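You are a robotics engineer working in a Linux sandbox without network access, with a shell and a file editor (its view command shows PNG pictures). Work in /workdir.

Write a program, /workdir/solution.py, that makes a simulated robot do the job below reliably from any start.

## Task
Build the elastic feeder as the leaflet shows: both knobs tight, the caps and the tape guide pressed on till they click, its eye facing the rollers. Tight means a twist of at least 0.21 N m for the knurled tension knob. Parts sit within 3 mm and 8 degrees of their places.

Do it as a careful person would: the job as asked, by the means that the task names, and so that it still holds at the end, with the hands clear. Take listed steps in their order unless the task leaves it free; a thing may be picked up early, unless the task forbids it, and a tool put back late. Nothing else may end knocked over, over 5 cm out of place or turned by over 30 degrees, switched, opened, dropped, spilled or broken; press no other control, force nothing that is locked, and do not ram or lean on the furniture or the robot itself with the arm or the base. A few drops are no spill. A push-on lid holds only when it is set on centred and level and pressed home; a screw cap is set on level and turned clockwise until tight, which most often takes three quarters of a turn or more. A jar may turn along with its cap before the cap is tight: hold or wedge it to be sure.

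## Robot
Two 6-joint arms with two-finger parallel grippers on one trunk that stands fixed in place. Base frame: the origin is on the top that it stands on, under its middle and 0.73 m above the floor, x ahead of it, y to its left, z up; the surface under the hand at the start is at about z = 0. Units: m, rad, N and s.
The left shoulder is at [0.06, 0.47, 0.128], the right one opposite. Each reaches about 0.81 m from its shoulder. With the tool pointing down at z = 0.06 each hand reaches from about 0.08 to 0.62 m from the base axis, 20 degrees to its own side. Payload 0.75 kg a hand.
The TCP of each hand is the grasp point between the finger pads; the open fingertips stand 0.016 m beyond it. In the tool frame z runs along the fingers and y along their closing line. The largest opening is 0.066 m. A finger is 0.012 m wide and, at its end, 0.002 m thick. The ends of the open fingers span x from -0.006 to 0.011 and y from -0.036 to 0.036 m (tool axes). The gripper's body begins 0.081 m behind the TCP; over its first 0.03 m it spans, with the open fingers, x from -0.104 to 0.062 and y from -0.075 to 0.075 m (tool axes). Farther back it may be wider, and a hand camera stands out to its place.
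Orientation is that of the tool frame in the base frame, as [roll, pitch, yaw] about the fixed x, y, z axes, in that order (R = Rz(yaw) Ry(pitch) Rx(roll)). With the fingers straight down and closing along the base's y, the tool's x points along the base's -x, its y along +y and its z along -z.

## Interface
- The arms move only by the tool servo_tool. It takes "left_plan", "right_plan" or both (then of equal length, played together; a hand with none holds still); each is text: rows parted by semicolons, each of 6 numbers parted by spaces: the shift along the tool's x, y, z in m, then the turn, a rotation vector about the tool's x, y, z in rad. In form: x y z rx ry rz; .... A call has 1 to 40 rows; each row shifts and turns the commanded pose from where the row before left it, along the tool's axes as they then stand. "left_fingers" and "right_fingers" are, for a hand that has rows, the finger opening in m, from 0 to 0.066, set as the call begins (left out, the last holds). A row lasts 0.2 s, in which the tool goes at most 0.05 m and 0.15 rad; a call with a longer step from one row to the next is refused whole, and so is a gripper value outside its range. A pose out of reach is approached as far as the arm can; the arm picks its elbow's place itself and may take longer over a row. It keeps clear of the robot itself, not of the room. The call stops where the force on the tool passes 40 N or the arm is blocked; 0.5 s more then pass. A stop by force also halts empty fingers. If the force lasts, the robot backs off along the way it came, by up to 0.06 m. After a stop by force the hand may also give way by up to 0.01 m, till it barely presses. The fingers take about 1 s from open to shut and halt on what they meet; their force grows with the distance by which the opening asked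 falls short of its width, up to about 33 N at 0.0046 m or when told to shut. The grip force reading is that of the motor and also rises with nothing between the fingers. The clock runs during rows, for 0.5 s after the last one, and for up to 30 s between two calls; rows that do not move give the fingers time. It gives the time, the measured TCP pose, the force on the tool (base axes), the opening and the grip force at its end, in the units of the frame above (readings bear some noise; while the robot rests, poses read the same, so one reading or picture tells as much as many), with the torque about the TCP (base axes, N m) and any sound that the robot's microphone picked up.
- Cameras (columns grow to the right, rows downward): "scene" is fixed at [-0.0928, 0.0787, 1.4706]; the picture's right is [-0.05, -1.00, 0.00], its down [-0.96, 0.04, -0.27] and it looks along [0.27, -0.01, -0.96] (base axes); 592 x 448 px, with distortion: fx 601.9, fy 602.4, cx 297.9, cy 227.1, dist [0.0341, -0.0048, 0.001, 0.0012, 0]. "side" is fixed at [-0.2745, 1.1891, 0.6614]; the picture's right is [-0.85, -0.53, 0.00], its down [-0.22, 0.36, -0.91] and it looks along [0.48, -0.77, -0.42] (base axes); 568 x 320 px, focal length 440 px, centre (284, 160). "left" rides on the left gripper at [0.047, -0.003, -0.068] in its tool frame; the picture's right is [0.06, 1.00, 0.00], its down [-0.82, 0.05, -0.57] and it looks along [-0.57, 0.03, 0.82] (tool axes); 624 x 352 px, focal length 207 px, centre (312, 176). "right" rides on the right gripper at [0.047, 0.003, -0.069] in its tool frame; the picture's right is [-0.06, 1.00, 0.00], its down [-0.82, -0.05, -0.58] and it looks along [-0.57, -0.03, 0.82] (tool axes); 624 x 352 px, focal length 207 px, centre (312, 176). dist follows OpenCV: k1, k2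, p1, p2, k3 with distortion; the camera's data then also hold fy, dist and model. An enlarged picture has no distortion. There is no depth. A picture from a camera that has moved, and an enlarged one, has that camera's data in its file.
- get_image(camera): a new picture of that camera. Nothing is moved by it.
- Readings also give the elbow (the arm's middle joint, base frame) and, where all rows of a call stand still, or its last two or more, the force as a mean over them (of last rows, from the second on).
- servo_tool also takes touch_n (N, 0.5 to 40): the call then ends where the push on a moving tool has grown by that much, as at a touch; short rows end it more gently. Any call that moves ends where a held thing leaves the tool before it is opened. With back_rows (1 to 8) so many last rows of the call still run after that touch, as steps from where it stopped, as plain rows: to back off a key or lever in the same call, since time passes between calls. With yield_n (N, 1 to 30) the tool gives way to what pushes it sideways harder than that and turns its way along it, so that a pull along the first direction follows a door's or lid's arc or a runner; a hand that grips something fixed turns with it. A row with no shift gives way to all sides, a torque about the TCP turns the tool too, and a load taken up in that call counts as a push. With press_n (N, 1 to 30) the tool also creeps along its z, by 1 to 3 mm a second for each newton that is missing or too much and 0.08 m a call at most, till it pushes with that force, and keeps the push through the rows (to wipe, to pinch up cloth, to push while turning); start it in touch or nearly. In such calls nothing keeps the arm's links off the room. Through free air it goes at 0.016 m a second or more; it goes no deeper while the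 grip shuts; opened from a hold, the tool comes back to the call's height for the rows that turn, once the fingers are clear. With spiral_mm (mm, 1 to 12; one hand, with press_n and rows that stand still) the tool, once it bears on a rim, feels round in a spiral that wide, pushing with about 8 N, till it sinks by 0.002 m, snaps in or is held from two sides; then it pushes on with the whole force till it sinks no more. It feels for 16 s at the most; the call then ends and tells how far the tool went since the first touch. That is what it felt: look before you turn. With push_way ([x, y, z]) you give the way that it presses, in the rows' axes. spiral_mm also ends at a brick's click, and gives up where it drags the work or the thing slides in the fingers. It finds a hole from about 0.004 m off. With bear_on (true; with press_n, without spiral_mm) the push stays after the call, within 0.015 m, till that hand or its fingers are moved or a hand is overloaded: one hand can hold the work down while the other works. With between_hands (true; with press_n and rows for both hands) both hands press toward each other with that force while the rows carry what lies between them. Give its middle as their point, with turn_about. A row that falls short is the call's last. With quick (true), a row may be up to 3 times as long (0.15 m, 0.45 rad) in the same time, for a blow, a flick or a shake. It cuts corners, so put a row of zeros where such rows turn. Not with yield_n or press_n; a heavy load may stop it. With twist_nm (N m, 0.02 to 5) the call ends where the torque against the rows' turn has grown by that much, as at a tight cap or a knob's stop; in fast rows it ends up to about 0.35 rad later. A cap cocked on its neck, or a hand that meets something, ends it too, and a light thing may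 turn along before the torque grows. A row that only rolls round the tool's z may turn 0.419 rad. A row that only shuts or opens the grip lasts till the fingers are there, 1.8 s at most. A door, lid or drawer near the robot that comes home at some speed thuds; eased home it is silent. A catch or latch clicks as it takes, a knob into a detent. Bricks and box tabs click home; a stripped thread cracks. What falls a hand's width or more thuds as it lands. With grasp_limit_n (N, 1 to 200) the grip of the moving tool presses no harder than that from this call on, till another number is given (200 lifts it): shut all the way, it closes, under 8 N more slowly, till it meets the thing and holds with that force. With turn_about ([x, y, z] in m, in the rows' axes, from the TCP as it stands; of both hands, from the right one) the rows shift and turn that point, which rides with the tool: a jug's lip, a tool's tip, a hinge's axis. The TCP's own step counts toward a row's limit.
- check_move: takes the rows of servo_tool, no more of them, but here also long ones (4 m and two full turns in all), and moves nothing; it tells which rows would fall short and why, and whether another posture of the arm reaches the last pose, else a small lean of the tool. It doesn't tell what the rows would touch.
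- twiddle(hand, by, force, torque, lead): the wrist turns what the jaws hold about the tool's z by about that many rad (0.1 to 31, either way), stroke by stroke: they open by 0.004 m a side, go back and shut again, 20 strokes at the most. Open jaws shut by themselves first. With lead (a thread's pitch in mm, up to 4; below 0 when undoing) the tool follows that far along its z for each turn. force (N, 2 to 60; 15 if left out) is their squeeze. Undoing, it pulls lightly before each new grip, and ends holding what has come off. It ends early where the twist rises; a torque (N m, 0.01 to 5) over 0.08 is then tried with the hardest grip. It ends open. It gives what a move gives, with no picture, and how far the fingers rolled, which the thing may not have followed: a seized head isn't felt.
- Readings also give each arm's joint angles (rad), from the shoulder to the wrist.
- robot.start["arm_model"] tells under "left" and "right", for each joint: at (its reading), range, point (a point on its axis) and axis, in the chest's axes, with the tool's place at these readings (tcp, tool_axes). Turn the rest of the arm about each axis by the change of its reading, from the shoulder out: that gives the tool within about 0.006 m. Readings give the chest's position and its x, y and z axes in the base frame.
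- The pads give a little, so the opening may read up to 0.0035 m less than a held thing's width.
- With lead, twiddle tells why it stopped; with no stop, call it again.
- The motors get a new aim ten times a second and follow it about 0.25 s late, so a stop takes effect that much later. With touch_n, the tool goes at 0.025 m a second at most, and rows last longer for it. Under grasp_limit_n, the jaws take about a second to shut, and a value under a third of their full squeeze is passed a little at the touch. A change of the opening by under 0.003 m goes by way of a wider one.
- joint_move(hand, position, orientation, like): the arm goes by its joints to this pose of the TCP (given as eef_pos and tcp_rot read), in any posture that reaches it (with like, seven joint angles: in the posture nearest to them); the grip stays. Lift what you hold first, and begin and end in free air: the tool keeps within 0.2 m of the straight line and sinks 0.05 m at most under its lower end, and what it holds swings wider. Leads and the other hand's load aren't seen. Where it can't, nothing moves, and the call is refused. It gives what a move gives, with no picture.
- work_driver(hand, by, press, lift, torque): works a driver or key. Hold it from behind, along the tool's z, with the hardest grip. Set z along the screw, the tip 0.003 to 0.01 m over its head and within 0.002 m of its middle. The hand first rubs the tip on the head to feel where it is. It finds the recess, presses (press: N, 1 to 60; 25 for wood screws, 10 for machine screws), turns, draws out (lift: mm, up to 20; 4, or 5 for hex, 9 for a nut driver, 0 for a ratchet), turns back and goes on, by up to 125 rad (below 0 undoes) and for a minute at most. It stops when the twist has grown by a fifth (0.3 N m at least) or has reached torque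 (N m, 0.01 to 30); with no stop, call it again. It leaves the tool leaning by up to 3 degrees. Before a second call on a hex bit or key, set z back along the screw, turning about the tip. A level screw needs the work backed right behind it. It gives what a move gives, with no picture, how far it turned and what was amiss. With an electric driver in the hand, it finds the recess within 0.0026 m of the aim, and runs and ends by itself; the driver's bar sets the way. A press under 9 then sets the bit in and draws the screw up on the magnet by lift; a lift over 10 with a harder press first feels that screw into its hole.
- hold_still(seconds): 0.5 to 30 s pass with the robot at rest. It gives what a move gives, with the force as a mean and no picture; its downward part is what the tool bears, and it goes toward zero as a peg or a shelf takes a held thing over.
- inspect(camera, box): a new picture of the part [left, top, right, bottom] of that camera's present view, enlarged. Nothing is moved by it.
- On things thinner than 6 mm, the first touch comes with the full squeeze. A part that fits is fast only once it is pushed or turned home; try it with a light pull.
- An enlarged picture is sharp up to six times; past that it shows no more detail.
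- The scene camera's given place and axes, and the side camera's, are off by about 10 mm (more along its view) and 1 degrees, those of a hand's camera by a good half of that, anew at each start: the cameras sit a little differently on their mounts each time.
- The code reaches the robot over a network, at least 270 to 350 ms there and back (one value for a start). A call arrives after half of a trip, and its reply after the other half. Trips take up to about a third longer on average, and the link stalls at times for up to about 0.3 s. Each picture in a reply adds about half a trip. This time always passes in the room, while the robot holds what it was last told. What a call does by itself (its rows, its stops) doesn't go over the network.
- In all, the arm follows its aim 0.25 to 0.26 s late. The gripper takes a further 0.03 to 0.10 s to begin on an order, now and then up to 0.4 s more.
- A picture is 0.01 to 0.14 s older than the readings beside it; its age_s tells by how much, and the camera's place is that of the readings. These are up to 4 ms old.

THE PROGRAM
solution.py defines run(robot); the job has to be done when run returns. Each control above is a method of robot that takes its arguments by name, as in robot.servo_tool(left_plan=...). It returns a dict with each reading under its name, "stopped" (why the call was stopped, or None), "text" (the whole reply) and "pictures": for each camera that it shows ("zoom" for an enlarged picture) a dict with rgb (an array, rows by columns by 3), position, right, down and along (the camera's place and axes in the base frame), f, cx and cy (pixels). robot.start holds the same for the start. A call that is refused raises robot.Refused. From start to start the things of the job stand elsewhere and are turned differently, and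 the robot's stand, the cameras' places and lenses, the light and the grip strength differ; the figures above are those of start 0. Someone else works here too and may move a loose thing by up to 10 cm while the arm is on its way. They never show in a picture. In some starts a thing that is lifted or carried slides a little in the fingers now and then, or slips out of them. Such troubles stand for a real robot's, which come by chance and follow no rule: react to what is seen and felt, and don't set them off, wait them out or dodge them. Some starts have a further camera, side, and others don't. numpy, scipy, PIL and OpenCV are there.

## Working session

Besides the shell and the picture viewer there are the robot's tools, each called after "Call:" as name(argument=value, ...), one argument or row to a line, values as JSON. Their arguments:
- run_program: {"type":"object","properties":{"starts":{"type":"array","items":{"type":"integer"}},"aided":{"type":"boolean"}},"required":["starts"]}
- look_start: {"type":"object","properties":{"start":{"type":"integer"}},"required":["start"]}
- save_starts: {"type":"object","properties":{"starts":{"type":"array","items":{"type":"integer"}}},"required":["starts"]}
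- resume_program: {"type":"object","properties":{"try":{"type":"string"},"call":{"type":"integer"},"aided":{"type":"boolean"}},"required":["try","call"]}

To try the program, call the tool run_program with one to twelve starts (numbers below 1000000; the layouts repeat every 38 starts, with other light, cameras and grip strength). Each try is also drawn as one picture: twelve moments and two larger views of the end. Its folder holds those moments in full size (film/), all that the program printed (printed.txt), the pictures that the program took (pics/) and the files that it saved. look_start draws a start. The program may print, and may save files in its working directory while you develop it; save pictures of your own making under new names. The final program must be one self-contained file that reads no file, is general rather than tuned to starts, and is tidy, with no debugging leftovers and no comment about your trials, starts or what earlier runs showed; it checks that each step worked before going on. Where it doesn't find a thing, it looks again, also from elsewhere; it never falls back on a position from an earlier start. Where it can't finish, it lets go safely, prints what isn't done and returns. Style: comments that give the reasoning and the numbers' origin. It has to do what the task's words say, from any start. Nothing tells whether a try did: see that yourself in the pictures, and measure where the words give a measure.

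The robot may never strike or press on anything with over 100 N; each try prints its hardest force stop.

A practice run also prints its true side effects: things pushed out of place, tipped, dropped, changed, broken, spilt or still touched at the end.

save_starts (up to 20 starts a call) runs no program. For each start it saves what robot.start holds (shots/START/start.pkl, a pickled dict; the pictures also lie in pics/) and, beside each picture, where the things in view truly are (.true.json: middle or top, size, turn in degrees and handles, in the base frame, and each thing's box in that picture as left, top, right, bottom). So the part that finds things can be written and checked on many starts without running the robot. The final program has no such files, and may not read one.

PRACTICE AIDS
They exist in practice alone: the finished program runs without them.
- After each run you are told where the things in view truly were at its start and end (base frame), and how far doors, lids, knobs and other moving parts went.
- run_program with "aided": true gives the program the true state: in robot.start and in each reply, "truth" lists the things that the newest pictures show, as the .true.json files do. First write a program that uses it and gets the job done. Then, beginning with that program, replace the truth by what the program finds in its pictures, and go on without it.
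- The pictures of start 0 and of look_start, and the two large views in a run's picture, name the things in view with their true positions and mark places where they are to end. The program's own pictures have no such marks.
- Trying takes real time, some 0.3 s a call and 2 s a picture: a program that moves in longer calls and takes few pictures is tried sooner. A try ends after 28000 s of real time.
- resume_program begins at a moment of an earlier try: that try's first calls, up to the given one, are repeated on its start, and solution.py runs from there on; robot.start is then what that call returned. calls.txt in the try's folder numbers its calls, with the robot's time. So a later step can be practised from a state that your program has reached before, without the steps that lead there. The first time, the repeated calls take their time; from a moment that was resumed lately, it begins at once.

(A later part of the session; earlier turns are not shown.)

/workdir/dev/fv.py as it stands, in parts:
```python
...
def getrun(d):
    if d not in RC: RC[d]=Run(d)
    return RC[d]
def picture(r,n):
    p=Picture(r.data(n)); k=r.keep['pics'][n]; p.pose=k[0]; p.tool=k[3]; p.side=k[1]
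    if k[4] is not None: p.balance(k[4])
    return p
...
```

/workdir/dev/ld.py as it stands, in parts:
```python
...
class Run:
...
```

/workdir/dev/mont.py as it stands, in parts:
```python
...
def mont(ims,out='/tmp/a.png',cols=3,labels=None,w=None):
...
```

```bash
cd /workdir && cat src/e_find.py src/g_plan.py
```

```text
# ---------------------------------------------------------------- finding things

# Where things may lie, as (x, y) from and to, and the cell of a view from above.
AREA, CELL = np.array([[0.0, -0.72], [0.74, 0.72]]), 2.5 * MM


def around(position, reach):
    return np.array([position[:2] - reach, position[:2] + reach])


def places_in(area, step):
    return np.stack(np.meshgrid(*[np.arange(a, b + step / 2, step) for a, b in area.T], [0.0]), -1).reshape(-1, 3)


def cells_shown(picture, area=AREA):
    """The grid of places on the table, within area, that covers this picture."""
    coarse = places_in(area, 0.02) + UP * 0.02
    local = apply(inverse(picture.pose), coarse)
    shown = coarse[picture.shows(picture.pixels(local), -20) & (local[:, 2] > 0.02)]
    if not len(shown):
        return None
    spans = [np.arange(a - 0.04, b + 0.04, CELL) for a, b in zip(shown.min(0)[:2], shown.max(0)[:2])]
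    return np.stack(np.meshgrid(*spans, [0.0], indexing="ij"), -1)[:, :, 0]


def stands_out(layer, covers, yaws, reach):
    """For each cell: how much more of layer lies on a shape centred there than round it, and the best yaw."""
    x, y = np.mgrid[-reach:reach + 1, -reach:reach + 1] * CELL
    scores = []
    for yaw in yaws:
        u, v = x * np.cos(yaw) + y * np.sin(yaw), y * np.cos(yaw) - x * np.sin(yaw)
        inside, beside = covers(u, v, -1 * MM), covers(u, v, 8 * MM) & ~covers(u, v, 2.5 * MM)
        scores.append(cv2.filter2D(layer, -1, inside / inside.sum() - beside / beside.sum(), borderType=cv2.BORDER_CONSTANT))
    return np.max(scores, 0), np.asarray(yaws)[np.argmax(scores, 0)]


def find_base(picture):
    """The base's place (x, y, yaw), as the green oblong of its size; its direction is still open."""
    cells = cells_shown(picture)
    layer = picture.sample(picture.project(cells + UP * BASE_TOP), picture.likeness("green"))
    score, yaw = stands_out(layer, lambda x, y, margin: (abs(x) < BASE_HALF[0] + margin) & (abs(y) < BASE_HALF[1] + margin),
                            np.arange(0, 180, 3) * DEG, 68)
    best = np.unravel_index(np.argmax(score), score.shape)
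    return np.r_[cells[best][:2], yaw[best]] if score[best] > 0.45 else None


def lettering(picture, pose):
    """Above 0 if the base (pose in the camera) lies as thought, below if half a turn round: its name is at -x, -y."""
    points = np.array([(x, y, BASE_TOP / MM) for y in (-55, -53, -51, -45, -43, -41) for x in range(-130, -36, 2)]) * MM
    verdict = 0
    for sign in (1, -1):
        at = seen_at(picture, pose[None], points * [sign, sign, 1])
        name, beside = picture.sample(at, picture.tint)[0, :, 2].reshape(2, -1)
        clear = picture.shows(at).reshape(2, -1).all(0) & (picture.sample(at, picture.likeness("green")).reshape(2, -1)[1] > 0.5)
        verdict += sign * np.clip(name - beside, -0.2, 0.5) @ clear / len(clear)
    return verdict


# The leaflet is an A3 card that leans back: how far its top is behind its lower edge, half its width, its height.
LEAFLET = np.array([0.153, 0.2125, 0.255])


def find_leaflet(pictures):
    """The frame at the middle of the leaflet's lower edge, from where card meets wood there and up its sides."""
    marks = [((0.03, across, 0.03), (-0.06, across, 0)) for across in np.linspace(-0.95, 0.95, 14)]
    marks += [((up, 0.97 * sign, up), (up, 1.04 * sign, up)) for up in np.linspace(0.03, 0.3, 6) for sign in (-1, 1)]
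    card, beside = np.array(marks).transpose(1, 0, 2) * LEAFLET
    places = np.array([on_table(x, y, yaw) for x in np.arange(0.35, 0.7, 0.01) for y in np.arange(-0.36, 0.36, 0.01)
                       for yaw in np.arange(-6, 7, 3) * DEG])
    score = 0
    for picture in pictures:
        poses = inverse(picture.pose) @ places
        score += (picture.sample(seen_at(picture, poses, card), picture.likeness("not wood"))
                  * picture.sample(seen_at(picture, poses, beside), picture.likeness("wood"))).mean(1)
    return places[np.argmax(score)] if score.max() > 0.6 else None


def find_parts(picture, kinds, level, area=AREA):
    """[(score, kind, pose)] for whatever looks like an upright part of these kinds; level(xy) is the height there."""
    cells, found = cells_shown(picture, area), []
    for kind in kinds if cells is not None else []:
        shape = SHAPES[kind]
        at = picture.project(cells + UP * shape.height)
        layer = picture.sample(at, picture.likeness(shape.colour))
        score, yaw = stands_out(layer, shape.covers, shape.yaws, 26 if kind == "bridge" else 15)
        if kind == "spool":
            # Card is nearly the colour of the wood; the dark bore in its middle marks a spool better.
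            light = picture.sample(at, picture.tint)[..., 2].copy()
            bore = cv2.blur(light, (9, 9)) - cv2.GaussianBlur(light, (0, 0), 0.8)
            score = np.minimum(bore, 1) * (cv2.blur(layer, (15, 15)) > 0.4)
        peaks = np.argwhere((score == cv2.dilate(score, np.ones((5, 5)))) & (score > 0.25))
        for i, j in sorted(peaks, key=lambda peak: -score[tuple(peak)])[:6]:
            guess = inverse(picture.pose) @ frame(cells[i, j] + UP * level(cells[i, j]), about_z(yaw[i, j]))
            pose, quality = max((best_pose(picture, shape, guess @ frame(turn=about_z(turn)), grid(10 * MM, 2 * MM), 2 * MM)
                                 for turn in (np.array([-3, 0, 3]) * DEG if kind == "bridge" else [0])), key=lambda fit: fit[1])
            pose, quality = best_pose(picture, shape, pose, grid(1.5 * MM, 0.75 * MM), 1.5 * MM)
            found.append((quality, kind, picture.pose @ pose))
    return found


# ---------------------------------------------------------------- choosing the arm and the grip

# How far above a part's foot the fingertips stay, in mm: deep grips hold best and press in line.
TIP_HEIGHT = {"small roller": 7, "large roller": 7, "spool": 22, "guide": 5, "cap": 3, "knob": 3,
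              "collar": 2.5, "bridge": 2, "pad": 2, "plate": 2}
# Leaning the fingers outward lengthens the reach by 0.2 m per rad.
TILTS = np.array([0.0, 0.12, 0.24, 0.36, 0.48])
# The gap between each open finger and a part: wide to take it, narrow among the pins.
WIDE_GAP, NARROW_GAP = 8 * MM, 4 * MM


def grip_on(part, yaw, tilt):
    """The tool's pose in the frame of a part that it holds."""
    tool = pointing_down((0, 0, 0), yaw, tilt)
    tips = TIP_HEIGHT[part.kind] * MM
    held = min(part.shape.height - tips, 0.024)
    # The middle of the pads' touch lies on the part's axis. The fingers are centred 2 mm off the tool's z,
    # but a knob belongs on that z, round which the wrist rolls.
    tool[:2, 3] = -apply(tool, [0 if part.kind == "knob" else 2 * MM, 0, 0.016 - held / 2])[:2]
    tool[2, 3] = tips - apply(tool, [6 * MM, 0, 0.016])[2]
    return tool


def rise_over(part):
    """How far the hand rises from its grip until the fingertips are level with the part's top."""
    return part.shape.top - TIP_HEIGHT[part.kind] * MM


def opening_for(part, gap):
    return min(0.066, 2 * (part.shape.radius + gap))


def turns_allowed(part):
    """Yaws of a grip in the part's frame: the bridge is held across, the guide's eye must lie between the fingers."""
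    if part.kind == "bridge":
        return np.array([-90, 90]) * DEG
    if part.kind == "guide":
        return np.array([-110, -100, -90, -80, -70, 70, 80, 90, 100, 110]) * DEG
    return np.arange(-180, 180, 10) * DEG


def reliefs_for(table, part):
    """The table without this part, with ever wider margins."""
    return [table.relief(margin, [part]) for margin in (1.5 * MM, 4 * MM, 8 * MM, 14 * MM)]


class Site:
    """A place where a part is taken or put, with the room round it. The hand comes down to it by rise."""

    def __init__(self, reliefs, part, pose, rise, gap):
        self.reliefs, self.part, self.pose, self.rise, self.gap = reliefs, part, pose, rise, gap
        self.points = hand_points(opening_for(part, 0), opening_for(part, gap))
        self.known = {}

    def cost(self, arm, grip):
        """How awkward this grip is here, from 0 to about 8; infinite where it can't be had."""
        tool = self.pose @ grip
        q = np.array([arm.readings_at(tool), arm.readings_at(shifted(tool, UP * self.rise))])
        spare = min((q - JOINT_LOW).min(), (JOINT_HIGH - q).min())
        if spare < 0.02:
            return np.inf
        points = apply(tool, self.points)
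        room = sum(relief.headroom(points) > 0 for relief in self.reliefs)
        return (np.inf, 6, 2, 0.5, 0)[room] + 8 * max(0, 0.25 - spare) + 0.1 * abs(q[0, 5])

    def costs(self, arm):
        """The costs of all grips, by tilt and yaw."""
        if arm not in self.known:
            self.known[arm] = np.array([[self.cost(arm, grip_on(self.part, yaw, tilt)) for yaw in turns_allowed(self.part)]
                                        for tilt in TILTS])
        return self.known[arm]


class Carry:
    """The best way for one hand to take a part from source to target; its cost is infinite if there is none."""

    def __init__(self, arms, source, target):
        self.source, self.target, self.part = source, target, source.part
        yaws = turns_allowed(self.part)
        total = np.array([source.costs(arm)[:, :, None] + target.costs(arm)[:, None] + 4 * TILTS[:, None, None] for arm in arms])
        if self.part.kind in ("bridge", "guide"):
            # These fit only one way round, or half a turn from it.
            total[..., abs(np.sin(yaws[:, None] - yaws)) > 0.01] = np.inf
        best = hand, tilt, first, last = np.unravel_index(np.argmin(total), total.shape)
        self.cost, self.arm = total[best], arms[hand]
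        self.grip, self.spin = grip_on(self.part, yaws[first], TILTS[tilt]), yaws[last] - yaws[first]


def free_sites(reliefs, part, near, count):
    """Free places on the table for this part, at least 4 cm apart and as close as can be to all the points near."""
    relief = reliefs[0]
    room = cv2.distanceTransform((relief.heights == 0).astype(np.uint8), cv2.DIST_L2, 5) * relief.CELL
    places = places_in(np.array([[0.1, -0.5], [0.56, 0.5]]), 0.01)
    spare = room[relief.cells(places)] - part.shape.radius
    # Room for the fingers is worth a longer reach.
    rank = np.max([np.linalg.norm(places[:, :2] - point[:2], axis=1) for point in near], 0) - 2 * np.minimum(spare, 0.04)
    chosen, sites = [], []
    for i in np.argsort(rank):
        if len(chosen) < count and spare[i] > 0.012 and all(np.linalg.norm(places[i] - other) > 0.04 for other in chosen):
            poses = [on_table(*places[i, :2], yaw) for yaw in (np.arange(0, 180, 30) * DEG if part.kind in ("bridge", "guide") else [0])]
            poses = [pose for pose in poses if reliefs[2].headroom(apply(pose, part.shape.foot)) >= 0]
            chosen += [places[i]] if poses else []
            sites += [Site(reliefs, part, pose, rise_over(part) + 0.03, WIDE_GAP) for pose in poses]
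    return sites


def plan_step(table, arms, part, step):
    """The next carry that brings this part to its seat, and the cost of all that are needed.

    Where no hand can do it well alone, the part is first put down where the other hand can take it.
    """
    reliefs = reliefs_for(table, part)
    target = Site(reliefs, part, table.calibration.base @ step.seat, step.entry - step.seat[2, 3] + 0.02, NARROW_GAP)
    plans = []
    for gap, surcharge in ((WIDE_GAP, 0), (NARROW_GAP, 4)):
        source = Site(reliefs, part, part.pose, rise_over(part) + 0.03, gap)
        direct = Carry(arms, source, target)
        plans.append((direct.cost + surcharge, direct))
        for spot in free_sites(reliefs, part, SHOULDER.values(), 10) if direct.cost > 4 else []:
            first = Carry(arms, source, spot)
            plans.append((first.cost + Carry(arms, spot, target).cost + 4 + surcharge, first))
        if min(cost for cost, _ in plans) < 10:
            break
    cost, carry = min(plans, key=lambda plan: plan[0])
    return cost, carry, carry.target is target


def plan_strokes(table, arms, knob, pose):
    """The arm, its tilt and its yaws, clockwise, for the longest strokes on a knob at this pose; None if there are none."""
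    site, yaws = Site(reliefs_for(table, knob), knob, pose, rise_over(knob) + 0.02, WIDE_GAP), turns_allowed(knob)
    plans = []
    for arm in arms:
        for tilt, costs in zip(TILTS, site.costs(arm)):
            for first in range(len(yaws)):
                order = (first - np.arange(len(yaws))) % len(yaws)
                length = np.argmin(costs[order] < 5)
                if length > 3:
                    merit = length - 10 * (tilt > 0) - 20 * tilt - 2 * costs[order[:length]].mean()
                    plans.append((merit, arm, tilt, yaws[first] - 10 * DEG * np.arange(length)))
    return max(plans, key=lambda plan: plan[0])[1:] if plans else None


# ---------------------------------------------------------------- the way there

def yaw_of(tool):
    return heading(tool[:3, 1]) - np.pi / 2


def route(arm, goal, points, roomy, tight):
    """Tool poses from where the arm is to goal: round its shoulder, and as high as things on the way need.

    Beside things too tall to pass over, the relief with the tight margin counts in place of the roomy one.
    """
    start, pivot = arm.aimed_pose, SHOULDER[arm.side]
    ends = []
    for T in (start, goal):
        angle, waist = heading(T[:3, 3] - pivot), heading(T[:3, 3] - T[:3, 2] * HAND - pivot)
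        ends.append([np.hypot(*(T[:2, 3] - pivot[:2])), angle, T[2, 3], wrap(yaw_of(T) - waist) + wrap(waist - angle)])
    ends = np.array(ends)
    lean = [about_z(-yaw_of(T)) @ T[:3, :3] for T in (start, goal)]
    change = ends[1] - ends[0]
    count = int(max(np.hypot(change[0], change[1] * ends[:, 0].max()) / 0.025, abs(change[1] + change[3]) / 0.1,
                    abs(change[3]) / 0.1)) + 2
    apart = np.maximum(0, abs(np.subtract.outer(np.arange(count), np.arange(count))) - 1)
    ways = []
    for inward in (0, 0.04, 0.08, 0.14, 0.22):
        poses, lift = [], []
        for share in np.linspace(0, 1, count):
            r, angle, z, yaw = ends[0] + change * share
            r -= inward * min(1, 1.5 * np.sin(np.pi * share))
            turn = about_z(angle + yaw) @ lean[0] @ turn_by(turn_of(lean[0].T @ lean[1]) * share)
            poses.append(frame((pivot[0] + r * np.cos(angle), pivot[1] + r * np.sin(angle), z), turn))
            below = apply(poses[-1], points)
            # Any loose part may have been moved, so the way also clears the tallest of them everywhere.
            needs = [max(0, 0.015 - min(relief.headroom(below), below[:, 2].min() - SHAPES["spool"].top)) for relief in (roomy, tight)]
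            lift.append(needs[int(needs[0] > needs[1] + 0.12)])
        # Rise one step early and sink one late, and no steeper than 1 in 1.
        lift = (np.array(lift) - 0.025 * apart).max(1)
        poses = [shifted(T, UP * min(up, 0.3)) for T, up in zip(poses, lift)]
        ways.append((lift.max() + 0.3 * inward + 0.05 * sum(not arm.reaches(T) for T in poses), poses))
    return min(ways, key=lambda way: way[0])[1] + [goal]
```

```bash
cd /workdir && cat dev/rec.py dev/ld.py dev/fv.py dev/build.py dev/mont.py; ls runs runs/013_start1 | head -60
```

```text
# ---- DEV recorder
import pickle, sys, time, traceback
np.set_printoptions(precision=4,suppress=True,linewidth=200,legacy='1.25')
CALLS=[]; OUT=open('dbg.txt','w'); KEEP={'pics':{},'fits':[],'steps':[],'moves':[]}
def dbg(*a): print('[%d]'%len(CALLS),*a,file=OUT,flush=True)
def note_picture(p,arm):
    p.n=len(CALLS); KEEP['pics'][p.n]=(p.pose,arm and arm.side,arm and arm.q,arm and arm.pose,np.median(arm.woods,0) if arm and arm.woods else None)
def note_fit(tag,part,p,pose,score,share,ref=None): KEEP['fits'].append((tag,part.kind,p.n,pose,score,share,ref))
def note_move(arm,r,rows,o):
    s=arm.side; KEEP['moves'].append((len(CALLS),s,arm.aim.copy(),arm.q.copy(),arm.trim.copy(),arm.direction.copy()))
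    dbg('  .',s[0],len(rows),(arm.pose[:3,3]*1e3).round(),'err',((arm.pose-arm.aimed_pose)[:3,3]*1e3).round(1),'F',np.round(r.get(s+'_mean force',r[s+'_force'])),'w %.1f'%(arm.width*1e3),r['stopped'] or '',r.get('heard') or '')
def note_step(job,step):
    c=job.calibration; KEEP['steps'].append((len(CALLS),str(step),c.x.copy(),c.covariance.copy(),dict(c.given_mount),[(p.kind,p.pose,p.score,list(p.shades)) for p in job.table.loose],job.table.leaflet,job.overview.correction,[(a.command,a.aim,a.direction,a.trim,np.median(a.woods,0)) for a in job.arms]))
    dbg('DONE',step)
def strip(r): return {a:(b if a!='pictures' else {c:{x:y for x,y in p.items() if x!='rgb'} for c,p in b.items()}) for a,b in r.items()}
class Rec:
    def __init__(s,robot): s._r=robot; s.start=robot.start; s.Refused=robot.Refused
    def __getattr__(s,n):
        f=getattr(s._r,n)
        def g(**k):
            try: r=f(**k)
            except s._r.Refused as e:
                CALLS.append((n,k,str(e))); dbg('REFUSED',n,e); raise
            CALLS.append((n,k,strip(r))); return r
        return g
_run=run
def run(robot):
    t0=time.time()
    try: _run(Rec(robot))
    except Exception: dbg(traceback.format_exc()); print(traceback.format_exc()[-400:])
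    finally:
        job=KEEP.pop('job',None)
        if job: c=job.calibration; KEEP['cal']=(c.x,c.covariance,c.given_mount)
        pickle.dump(dict(start=strip(robot.start),calls=CALLS,keep=KEEP),open('log.pkl','wb')); dbg('real',round(time.time()-t0),'cpu',round(time.process_time()))
import sys,pickle,glob,os; sys.path.insert(0,'/workdir/dev'); sys.path.insert(0,'/workdir')
import numpy as np, cv2
from PIL import Image
from mont import mont
np.set_printoptions(precision=4,suppress=True,linewidth=200)
def src(*names):
    g={}
    exec(''.join(open(f).read() for f in sorted(glob.glob('/workdir/src/*.py')) if not names or os.path.basename(f)[0] in names),g); return g
class Run:
    def __init__(s,d):
        s.d=d if os.path.isdir(d) else glob.glob('/workdir/runs/'+d)[0]; L=pickle.load(open(s.d+'/log.pkl','rb')); s.start,s.calls,s.keep=L['start'],L['calls'],L['keep']
        s.files={}
        fs=[f for f in sorted(glob.glob(s.d+'/pics/*.png'),key=lambda f:int(os.path.basename(f).split('_')[0])) if int(os.path.basename(f).split('_')[0])>0]
        idx=[i+1 for i,c in enumerate(s.calls) if isinstance(c[2],dict) and c[2].get('pictures')]
        fs=fs[len(fs)-len(idx):]
        s.files=dict(zip(idx,fs))
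    def data(s,n):
        d=dict(list(s.calls[n-1][2]['pictures'].values())[0]); d['rgb']=np.array(Image.open(s.files[n]).convert('RGB')); return d
# view fits: python fv.py run:call ...
from ld import *
G=src('a','b','c','d'); globals().update(G)
RC={}
def getrun(d):
    if d not in RC: RC[d]=Run(d)
    return RC[d]
def picture(r,n):
    p=Picture(r.data(n)); k=r.keep['pics'][n]; p.pose=k[0]; p.tool=k[3]; p.side=k[1]
    if k[4] is not None: p.balance(k[4])
    return p
def overlay(p,shape,pose,col=(0,255,255),im=None):
    im=p.rgb.astype(np.uint8).copy() if im is None else im
    for u in p.pixels(apply(pose,shape.outline(inverse(pose)[:3,3])[0])): cv2.circle(im,tuple(np.round(u*8).astype(int).tolist()),8,col,-1,cv2.LINE_AA,3)
    return im
if __name__=='__main__':
    ims=[];labs=[]
    for a in sys.argv[1:]:
        d,ns=a.split(':'); r=getrun(d)
        for n in map(int,ns.split(',')):
            p=picture(r,n); f=[f for f in r.keep['fits'] if f[2]==n]
            ims.append(overlay(p,SHAPES[f[0][1]],f[0][3]) if f else p.rgb.astype(np.uint8)); labs.append('%s:%d '%(d,n)+('%s %.2f %.2f'%(f[0][0],f[0][4],f[0][5]) if f else ''))
    mont(ims,cols=3 if len(ims)>4 else 2,labels=labs)
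import glob,re,sys
s=''.join(open(f).read() for f in sorted(glob.glob('/workdir/src/*.py')))
if sys.argv[1:]==['final']: s=re.sub(r'(?m)^ *#D .*\n','',s)
else: s=re.sub(r'(?m)^( *)#D ',r'\1',s)+''.join(open(f).read() for f in sys.argv[1:])+open('/workdir/dev/rec.py').read()
compile(s,'solution.py','exec'); open('/workdir/solution.py','w').write(s); print(s.count('\n'),'lines')
import sys
from PIL import Image, ImageDraw
def mont(ims,out='/tmp/a.png',cols=3,labels=None,w=None):
    ims=[Image.open(i) if isinstance(i,str) else Image.fromarray(i) for i in ims]
    if w: ims=[i.resize((w,int(i.height*w/i.width)),Image.LANCZOS) for i in ims]
    w=max(i.width for i in ims)+4; h=max(i.height for i in ims)+4
    W=Image.new('RGB',(w*min(cols,len(ims)),h*((len(ims)+cols-1)//cols)))
    for j,i in enumerate(ims):
        W.paste(i,((j%cols)*w,(j//cols)*h))
        if labels: ImageDraw.Draw(W).text(((j%cols)*w+3,(j//cols)*h+2),str(labels[j]),fill=(255,255,0))
    W.save(out)
if __name__=='__main__':
    mont(sys.argv[1:],labels=[a.split('/')[-1] for a in sys.argv[1:]])
runs:
001_start0
003_start0
004_start0
004_start1
004_start8
005_start0
005_start8
006_start0
007_start0
008_start0
009_start0
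010_start0
011_start0
012_start0
012_start1
012_start11
012_start15
012_start17
012_start2
012_start3
012_start4
012_start5
012_start6
012_start8
012_start9
013_start1
013_start17
013_start4

runs/013_start1:
calls.txt
dbg.txt
film
film.png
log.pkl
pics
printed.txt
solution.py
```

```bash
cd /workdir && grep -v '^\[[0-9]*\]   \.' runs/013_start1/dbg.txt | cut -c1-170 | sed -n 25,70p; cd dev && python - <<'E'
from ld import *
for d in ('013_start1','013_start4','013_start17'):
    r=Run(d); print(d,[(f[0],f[1][:5],f[2]) for f in r.keep['fits']])
E
```

```text
[36] new cap [ 0.369 -0.14 ] 0.87 []
[36] new knob [ 0.366 -0.215] 0.85 []
[39] new bridge [ 0.28  -0.247] 0.93 []
[39] new large roller [ 0.52  -0.326] 0.84 []
[39] new knob [ 0.443 -0.343] 0.84 []
[40] new guide [ 0.201 -0.301] 0.55 []
[40] missing []
[40] == the small roller on the front pin right cost 0.5 direct [ 0.164 -0.049] tilt 0.00
[44] measure small roller [0.4 0.4] yaw 0 z -0.1 0.83 0.64
[47] SETBACK the small roller isn't where it was seen
[48] == the small roller on the front pin left cost 0.5 direct [0.472 0.166] tilt 0.00
[53] measure small roller [ 0.3 -0.2] yaw 0 z 0.2 0.86 0.59
[55] measure small roller [-0.   0.2] yaw 0 z 0.3 0.82 0.75
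[59] load small roller [ 1.6  0.1 20.9] moved [-0.   0.1  0.4] [ 0.4 -1.7  0. ] 0.62 0.62
[61] load small roller [ 1.7  0.1 21. ] moved [-0.1 -0.1 -0.1] [-0.5  1.4 -0. ] 0.59 0.85
[62] base left surprise 3.8 [285.9  82.8 -84.6] [-0.7  0.4 -0.7 -0.   0.   0.1]
[62] offset [2.28 0.84] miss 2.43 over entry 14.2 [-0.3  1.2 -0. ]
[67] load small roller [ 1.7  0.  20.5] moved [ 0.  -0.   0.4] [ 0.1 -0.  -0. ] 0.62 0.83
[68] base left surprise 2.4 [285.8  83.2 -84.6] [-0.8  0.1 -0.  -0.  -0.   0. ]
[68] offset [-0.21 -0.15] miss 0.26 over entry 3.2 [ 0.1  0.1 -0. ]
[70] load small roller [ 1.6 -0.  20.6] moved [ 0.1 -0.  -0. ] [-0.   0.1 -0. ] 0.68 0.85
[71] base left surprise 1.2 [285.8  83.4 -84.6] [-0.5  0.6 -0.1 -0.  -0.   0. ]
[71] offset [-0.59 -0.84] miss 1.03 over entry -7.7 [ 0.1  0.2 -0.2]
[72] pressed small roller height 0.4 
[74] base left surprise 2.4 [285.7  83.7 -84.6] [-0.3  0.4 -0.3 -0.  -0.1 -0. ]
[75] on pin small roller [ 0.3 -0.5  0.1] 0.57 0.73
[76] DONE the small roller on the front pin
[76] == the large roller on the middle pin right cost 0.5 direct [ 0.52  -0.326] tilt 0.00
[80] measure large roller [ 0.5 -0.4] yaw 0 z 0.4 0.83 0.75
[83] measure large roller [-0.2  0. ] yaw 0 z 0.2 0.81 0.84
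[87] load large roller [-0.9 -0.8 19.3] moved [-0.3  1.5  0.1] [1.3 1.1 0. ] 0.78 0.87
[89] load large roller [ 0.3 -0.8 18.7] moved [ 0.7 -0.8  0.7] [-0.9 -0.7  0. ] 0.81 0.87
[90] base right surprise 3.0 [285.4  83.3 -84.6] [ 0.8  0.5  0.6  0.1 -0.   0. ]
[90] offset [ 0.01 -4.29] miss 4.29 over entry 17.2 [-1.4 -0.9  0.2]
[95] load large roller [ 0.1 -0.6 18.6] moved [-0.2  0.   0.1] [-0.1 -0.  -0. ] 0.81 0.9
[96] base right surprise 2.6 [285.3  83.  -84.6] [ 0.5  0.3  0.6  0.   0.  -0. ]
[96] offset [-0.74 -0.91] miss 1.17 over entry 2.9 [-0.1 -0.2  0.1]
[101] load large roller [ 0.1 -0.6 18.7] moved [-0.1  0.  -0.1] [0. 0. 0.] 0.81 0.9
[102] base right surprise 0.7 [285.3  82.9 -84.6] [ 0.2  0.2  0.3  0.1 -0.  -0. ]
[102] offset [-1.03  1.53] miss 1.85 over entry 5.2 [ 0.3  0.6 -0.1]
[107] load large roller [ 0.1 -0.6 18.6] moved [0. 0. 0.] [ 0. -0.  0.] 0.81 0.9
[108] base right surprise 0.9 [285.4  82.7 -84.6] [ 0.3  0.2  0.4  0.   0.  -0. ]
[108] offset [ 0.67 -1.3 ] miss 1.46 over entry 1.7 [-0.6 -0.1  0. ]
[113] load large roller [ 0.1 -0.6 18.6] moved [ 0. -0.  0.] [ 0. -0.  0.] 0.81 0.92
[114] base right surprise 0.3 [285.4  82.7 -84.6] [ 0.2  0.2  0.3  0.   0.  -0. ]
[114] offset [ 0.76 -1.67] miss 1.84 over entry 2.7 [-0.1 -0.2  0.1]
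013_start1 [('table', 'small', 44), ('table', 'small', 47), ('table', 'small', 53), ('table', 'small', 55), ('hand', 'small', 59), ('hand', 'small', 61), ('hand', 'small', 67), ('hand', 'small', 70), ('pin', 'small', 75), ('table', 'large', 80), ('table', 'large', 83), ('hand', 'large', 87), ('hand', 'large', 89), ('hand', 'large', 95), ('hand', 'large', 101), ('hand', 'large', 107), ('hand', 'large', 113), ('hand', 'large', 118), ('pin', 'large', 123)]
013_start4 [('table', 'small', 44), ('table', 'small', 47), ('hand', 'small', 51), ('hand', 'small', 52), ('hand', 'small', 55), ('hand', 'small', 61), ('hand', 'small', 62), ('hand', 'small', 65), ('hand', 'small', 68), ('hand', 'small', 69), ('hand', 'small', 75), ('hand', 'small', 76), ('hand', 'small', 82), ('hand', 'small', 83), ('hand', 'small', 89), ('hand', 'small', 90), ('hand', 'small', 96), ('hand', 'small', 97), ('hand', 'small', 103), ('hand', 'small', 104), ('hand', 'small', 110), ('hand', 'small', 111), ('hand', 'small', 117), ('hand', 'small', 118), ('hand', 'small', 124), ('hand', 'small', 125), ('hand', 'small', 131), ('hand', 'small', 132), ('hand', 'small', 138), ('hand', 'small', 139), ('hand', 'small', 145), ('hand', 'small', 146)]
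013_start17 [('table', 'small', 45), ('table', 'small', 48), ('hand', 'small', 51), ('hand', 'small', 53), ('hand', 'small', 59), ('hand', 'small', 64), ('hand', 'small', 67), ('pin', 'small', 72), ('table', 'small', 79), ('table', 'small', 82), ('hand', 'small', 85), ('hand', 'small', 87), ('hand', 'small', 91), ('hand', 'small', 97), ('hand', 'small', 101), ('hand', 'small', 104), ('hand', 'small', 107), ('hand', 'small', 110), ('hand', 'small', 116), ('hand', 'small', 119), ('hand', 'small', 122), ('hand', 'small', 123), ('hand', 'small', 127), ('table', 'small', 135), ('table', 'small', 138), ('table', 'small', 255), ('table', 'small', 259), ('table', 'small', 262)]
```

```bash
cd /workdir/dev && python fv.py 013_start1:44,47,59,70,75,83,87,113,123
```

```text
(no output)
```

View /tmp/a.png

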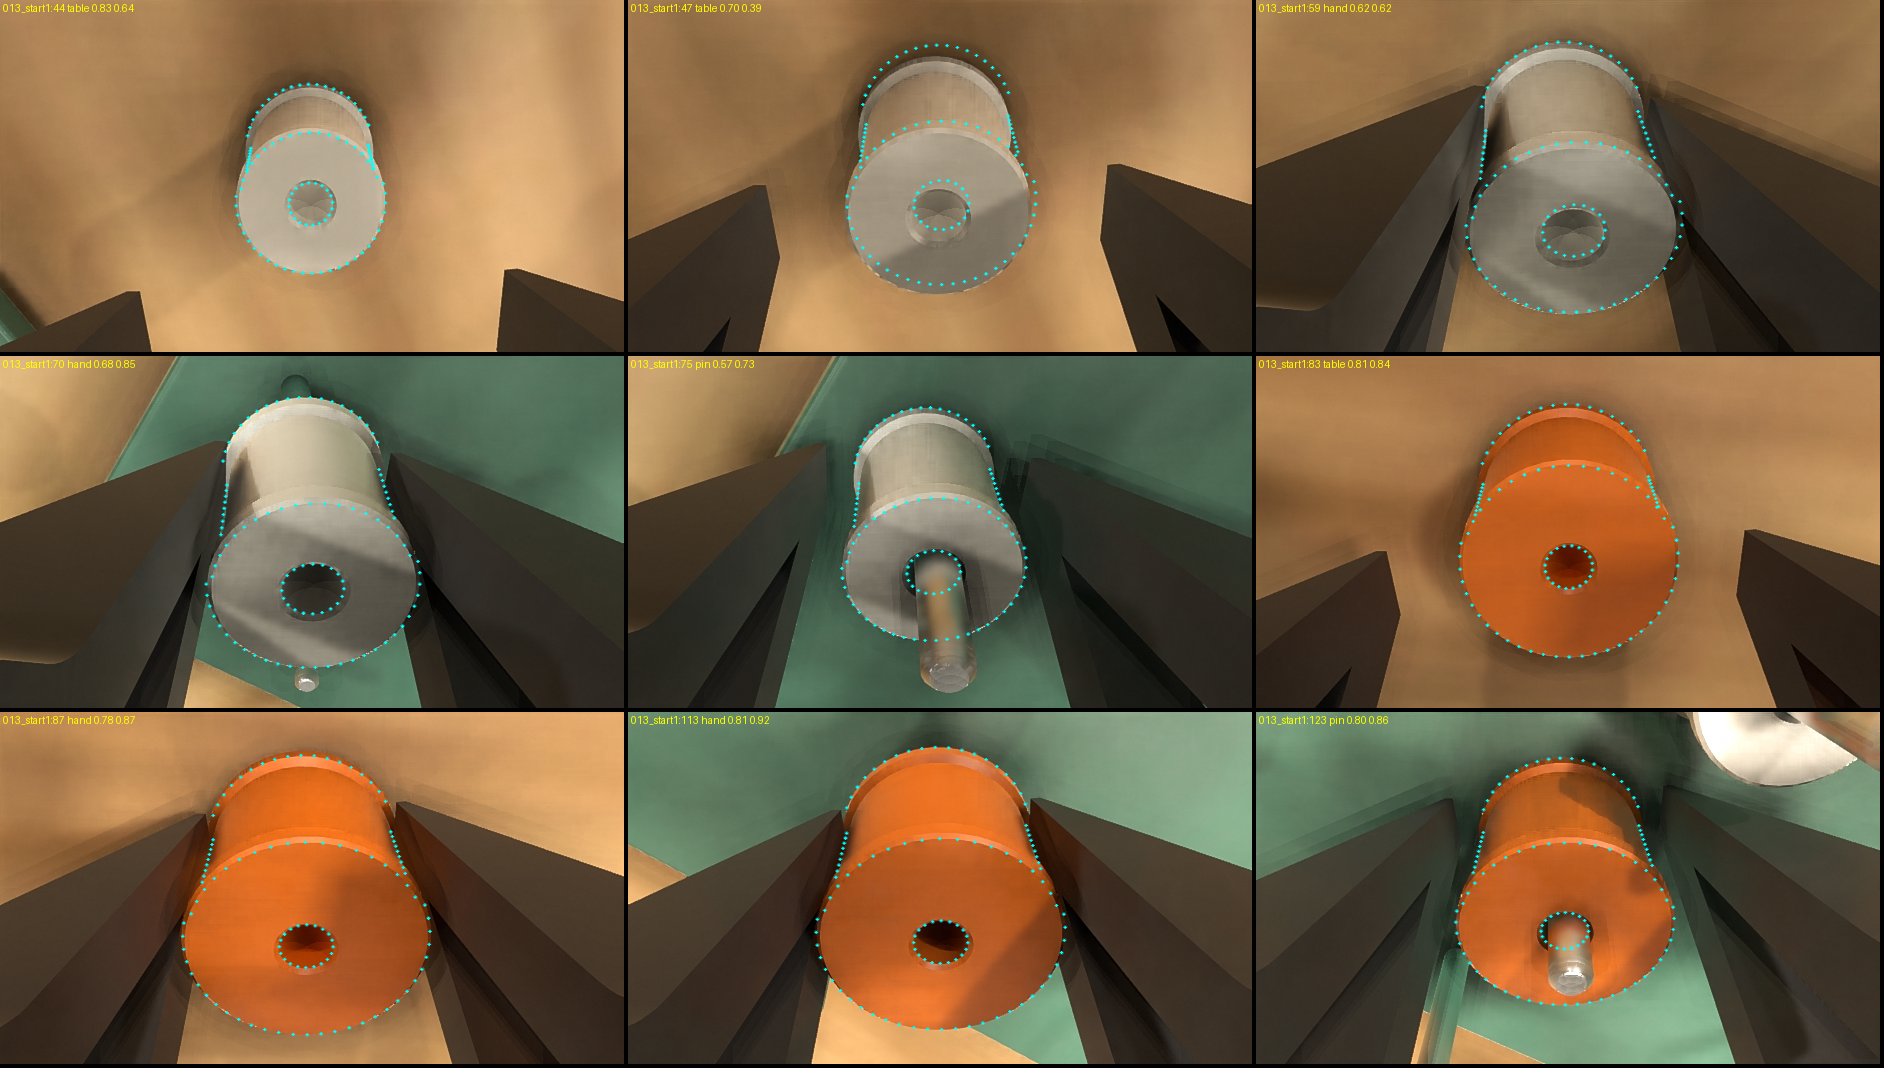

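```bash
cd /workdir/dev && cat > c1.py <<'E'
from fv import *
def canny(p,blur=1.5,k=3.0):
    im=cv2.GaussianBlur(np.sqrt(p.rgb),(0,0),blur)
    dx,dy=[(cv2.Sobel(im,-1,*o)*200).astype(np.int16) for o in ((1,0),(0,1))]
    m=np.median(np.hypot(dx,dy).max(-1))
    return cv2.Canny(dx,dy,k*m,2*k*m,L2gradient=True),m
ims=[];labs=[]
for d,ns in (('013_start1',(47,59,75)),('013_start4',(44,51,61)),('013_start17',(48,64,72))):
    r=getrun(d)
    for n in ns:
        p=picture(r,n); e,m=canny(p); im=p.rgb.astype(np.uint8).copy(); im[e>0]=(0,255,255); ims.append(im); labs.append('%s %d m=%.0f'%(d,n,m))
mont(ims,labels=labs)
E
python c1.py
```

```text
(no output)
```

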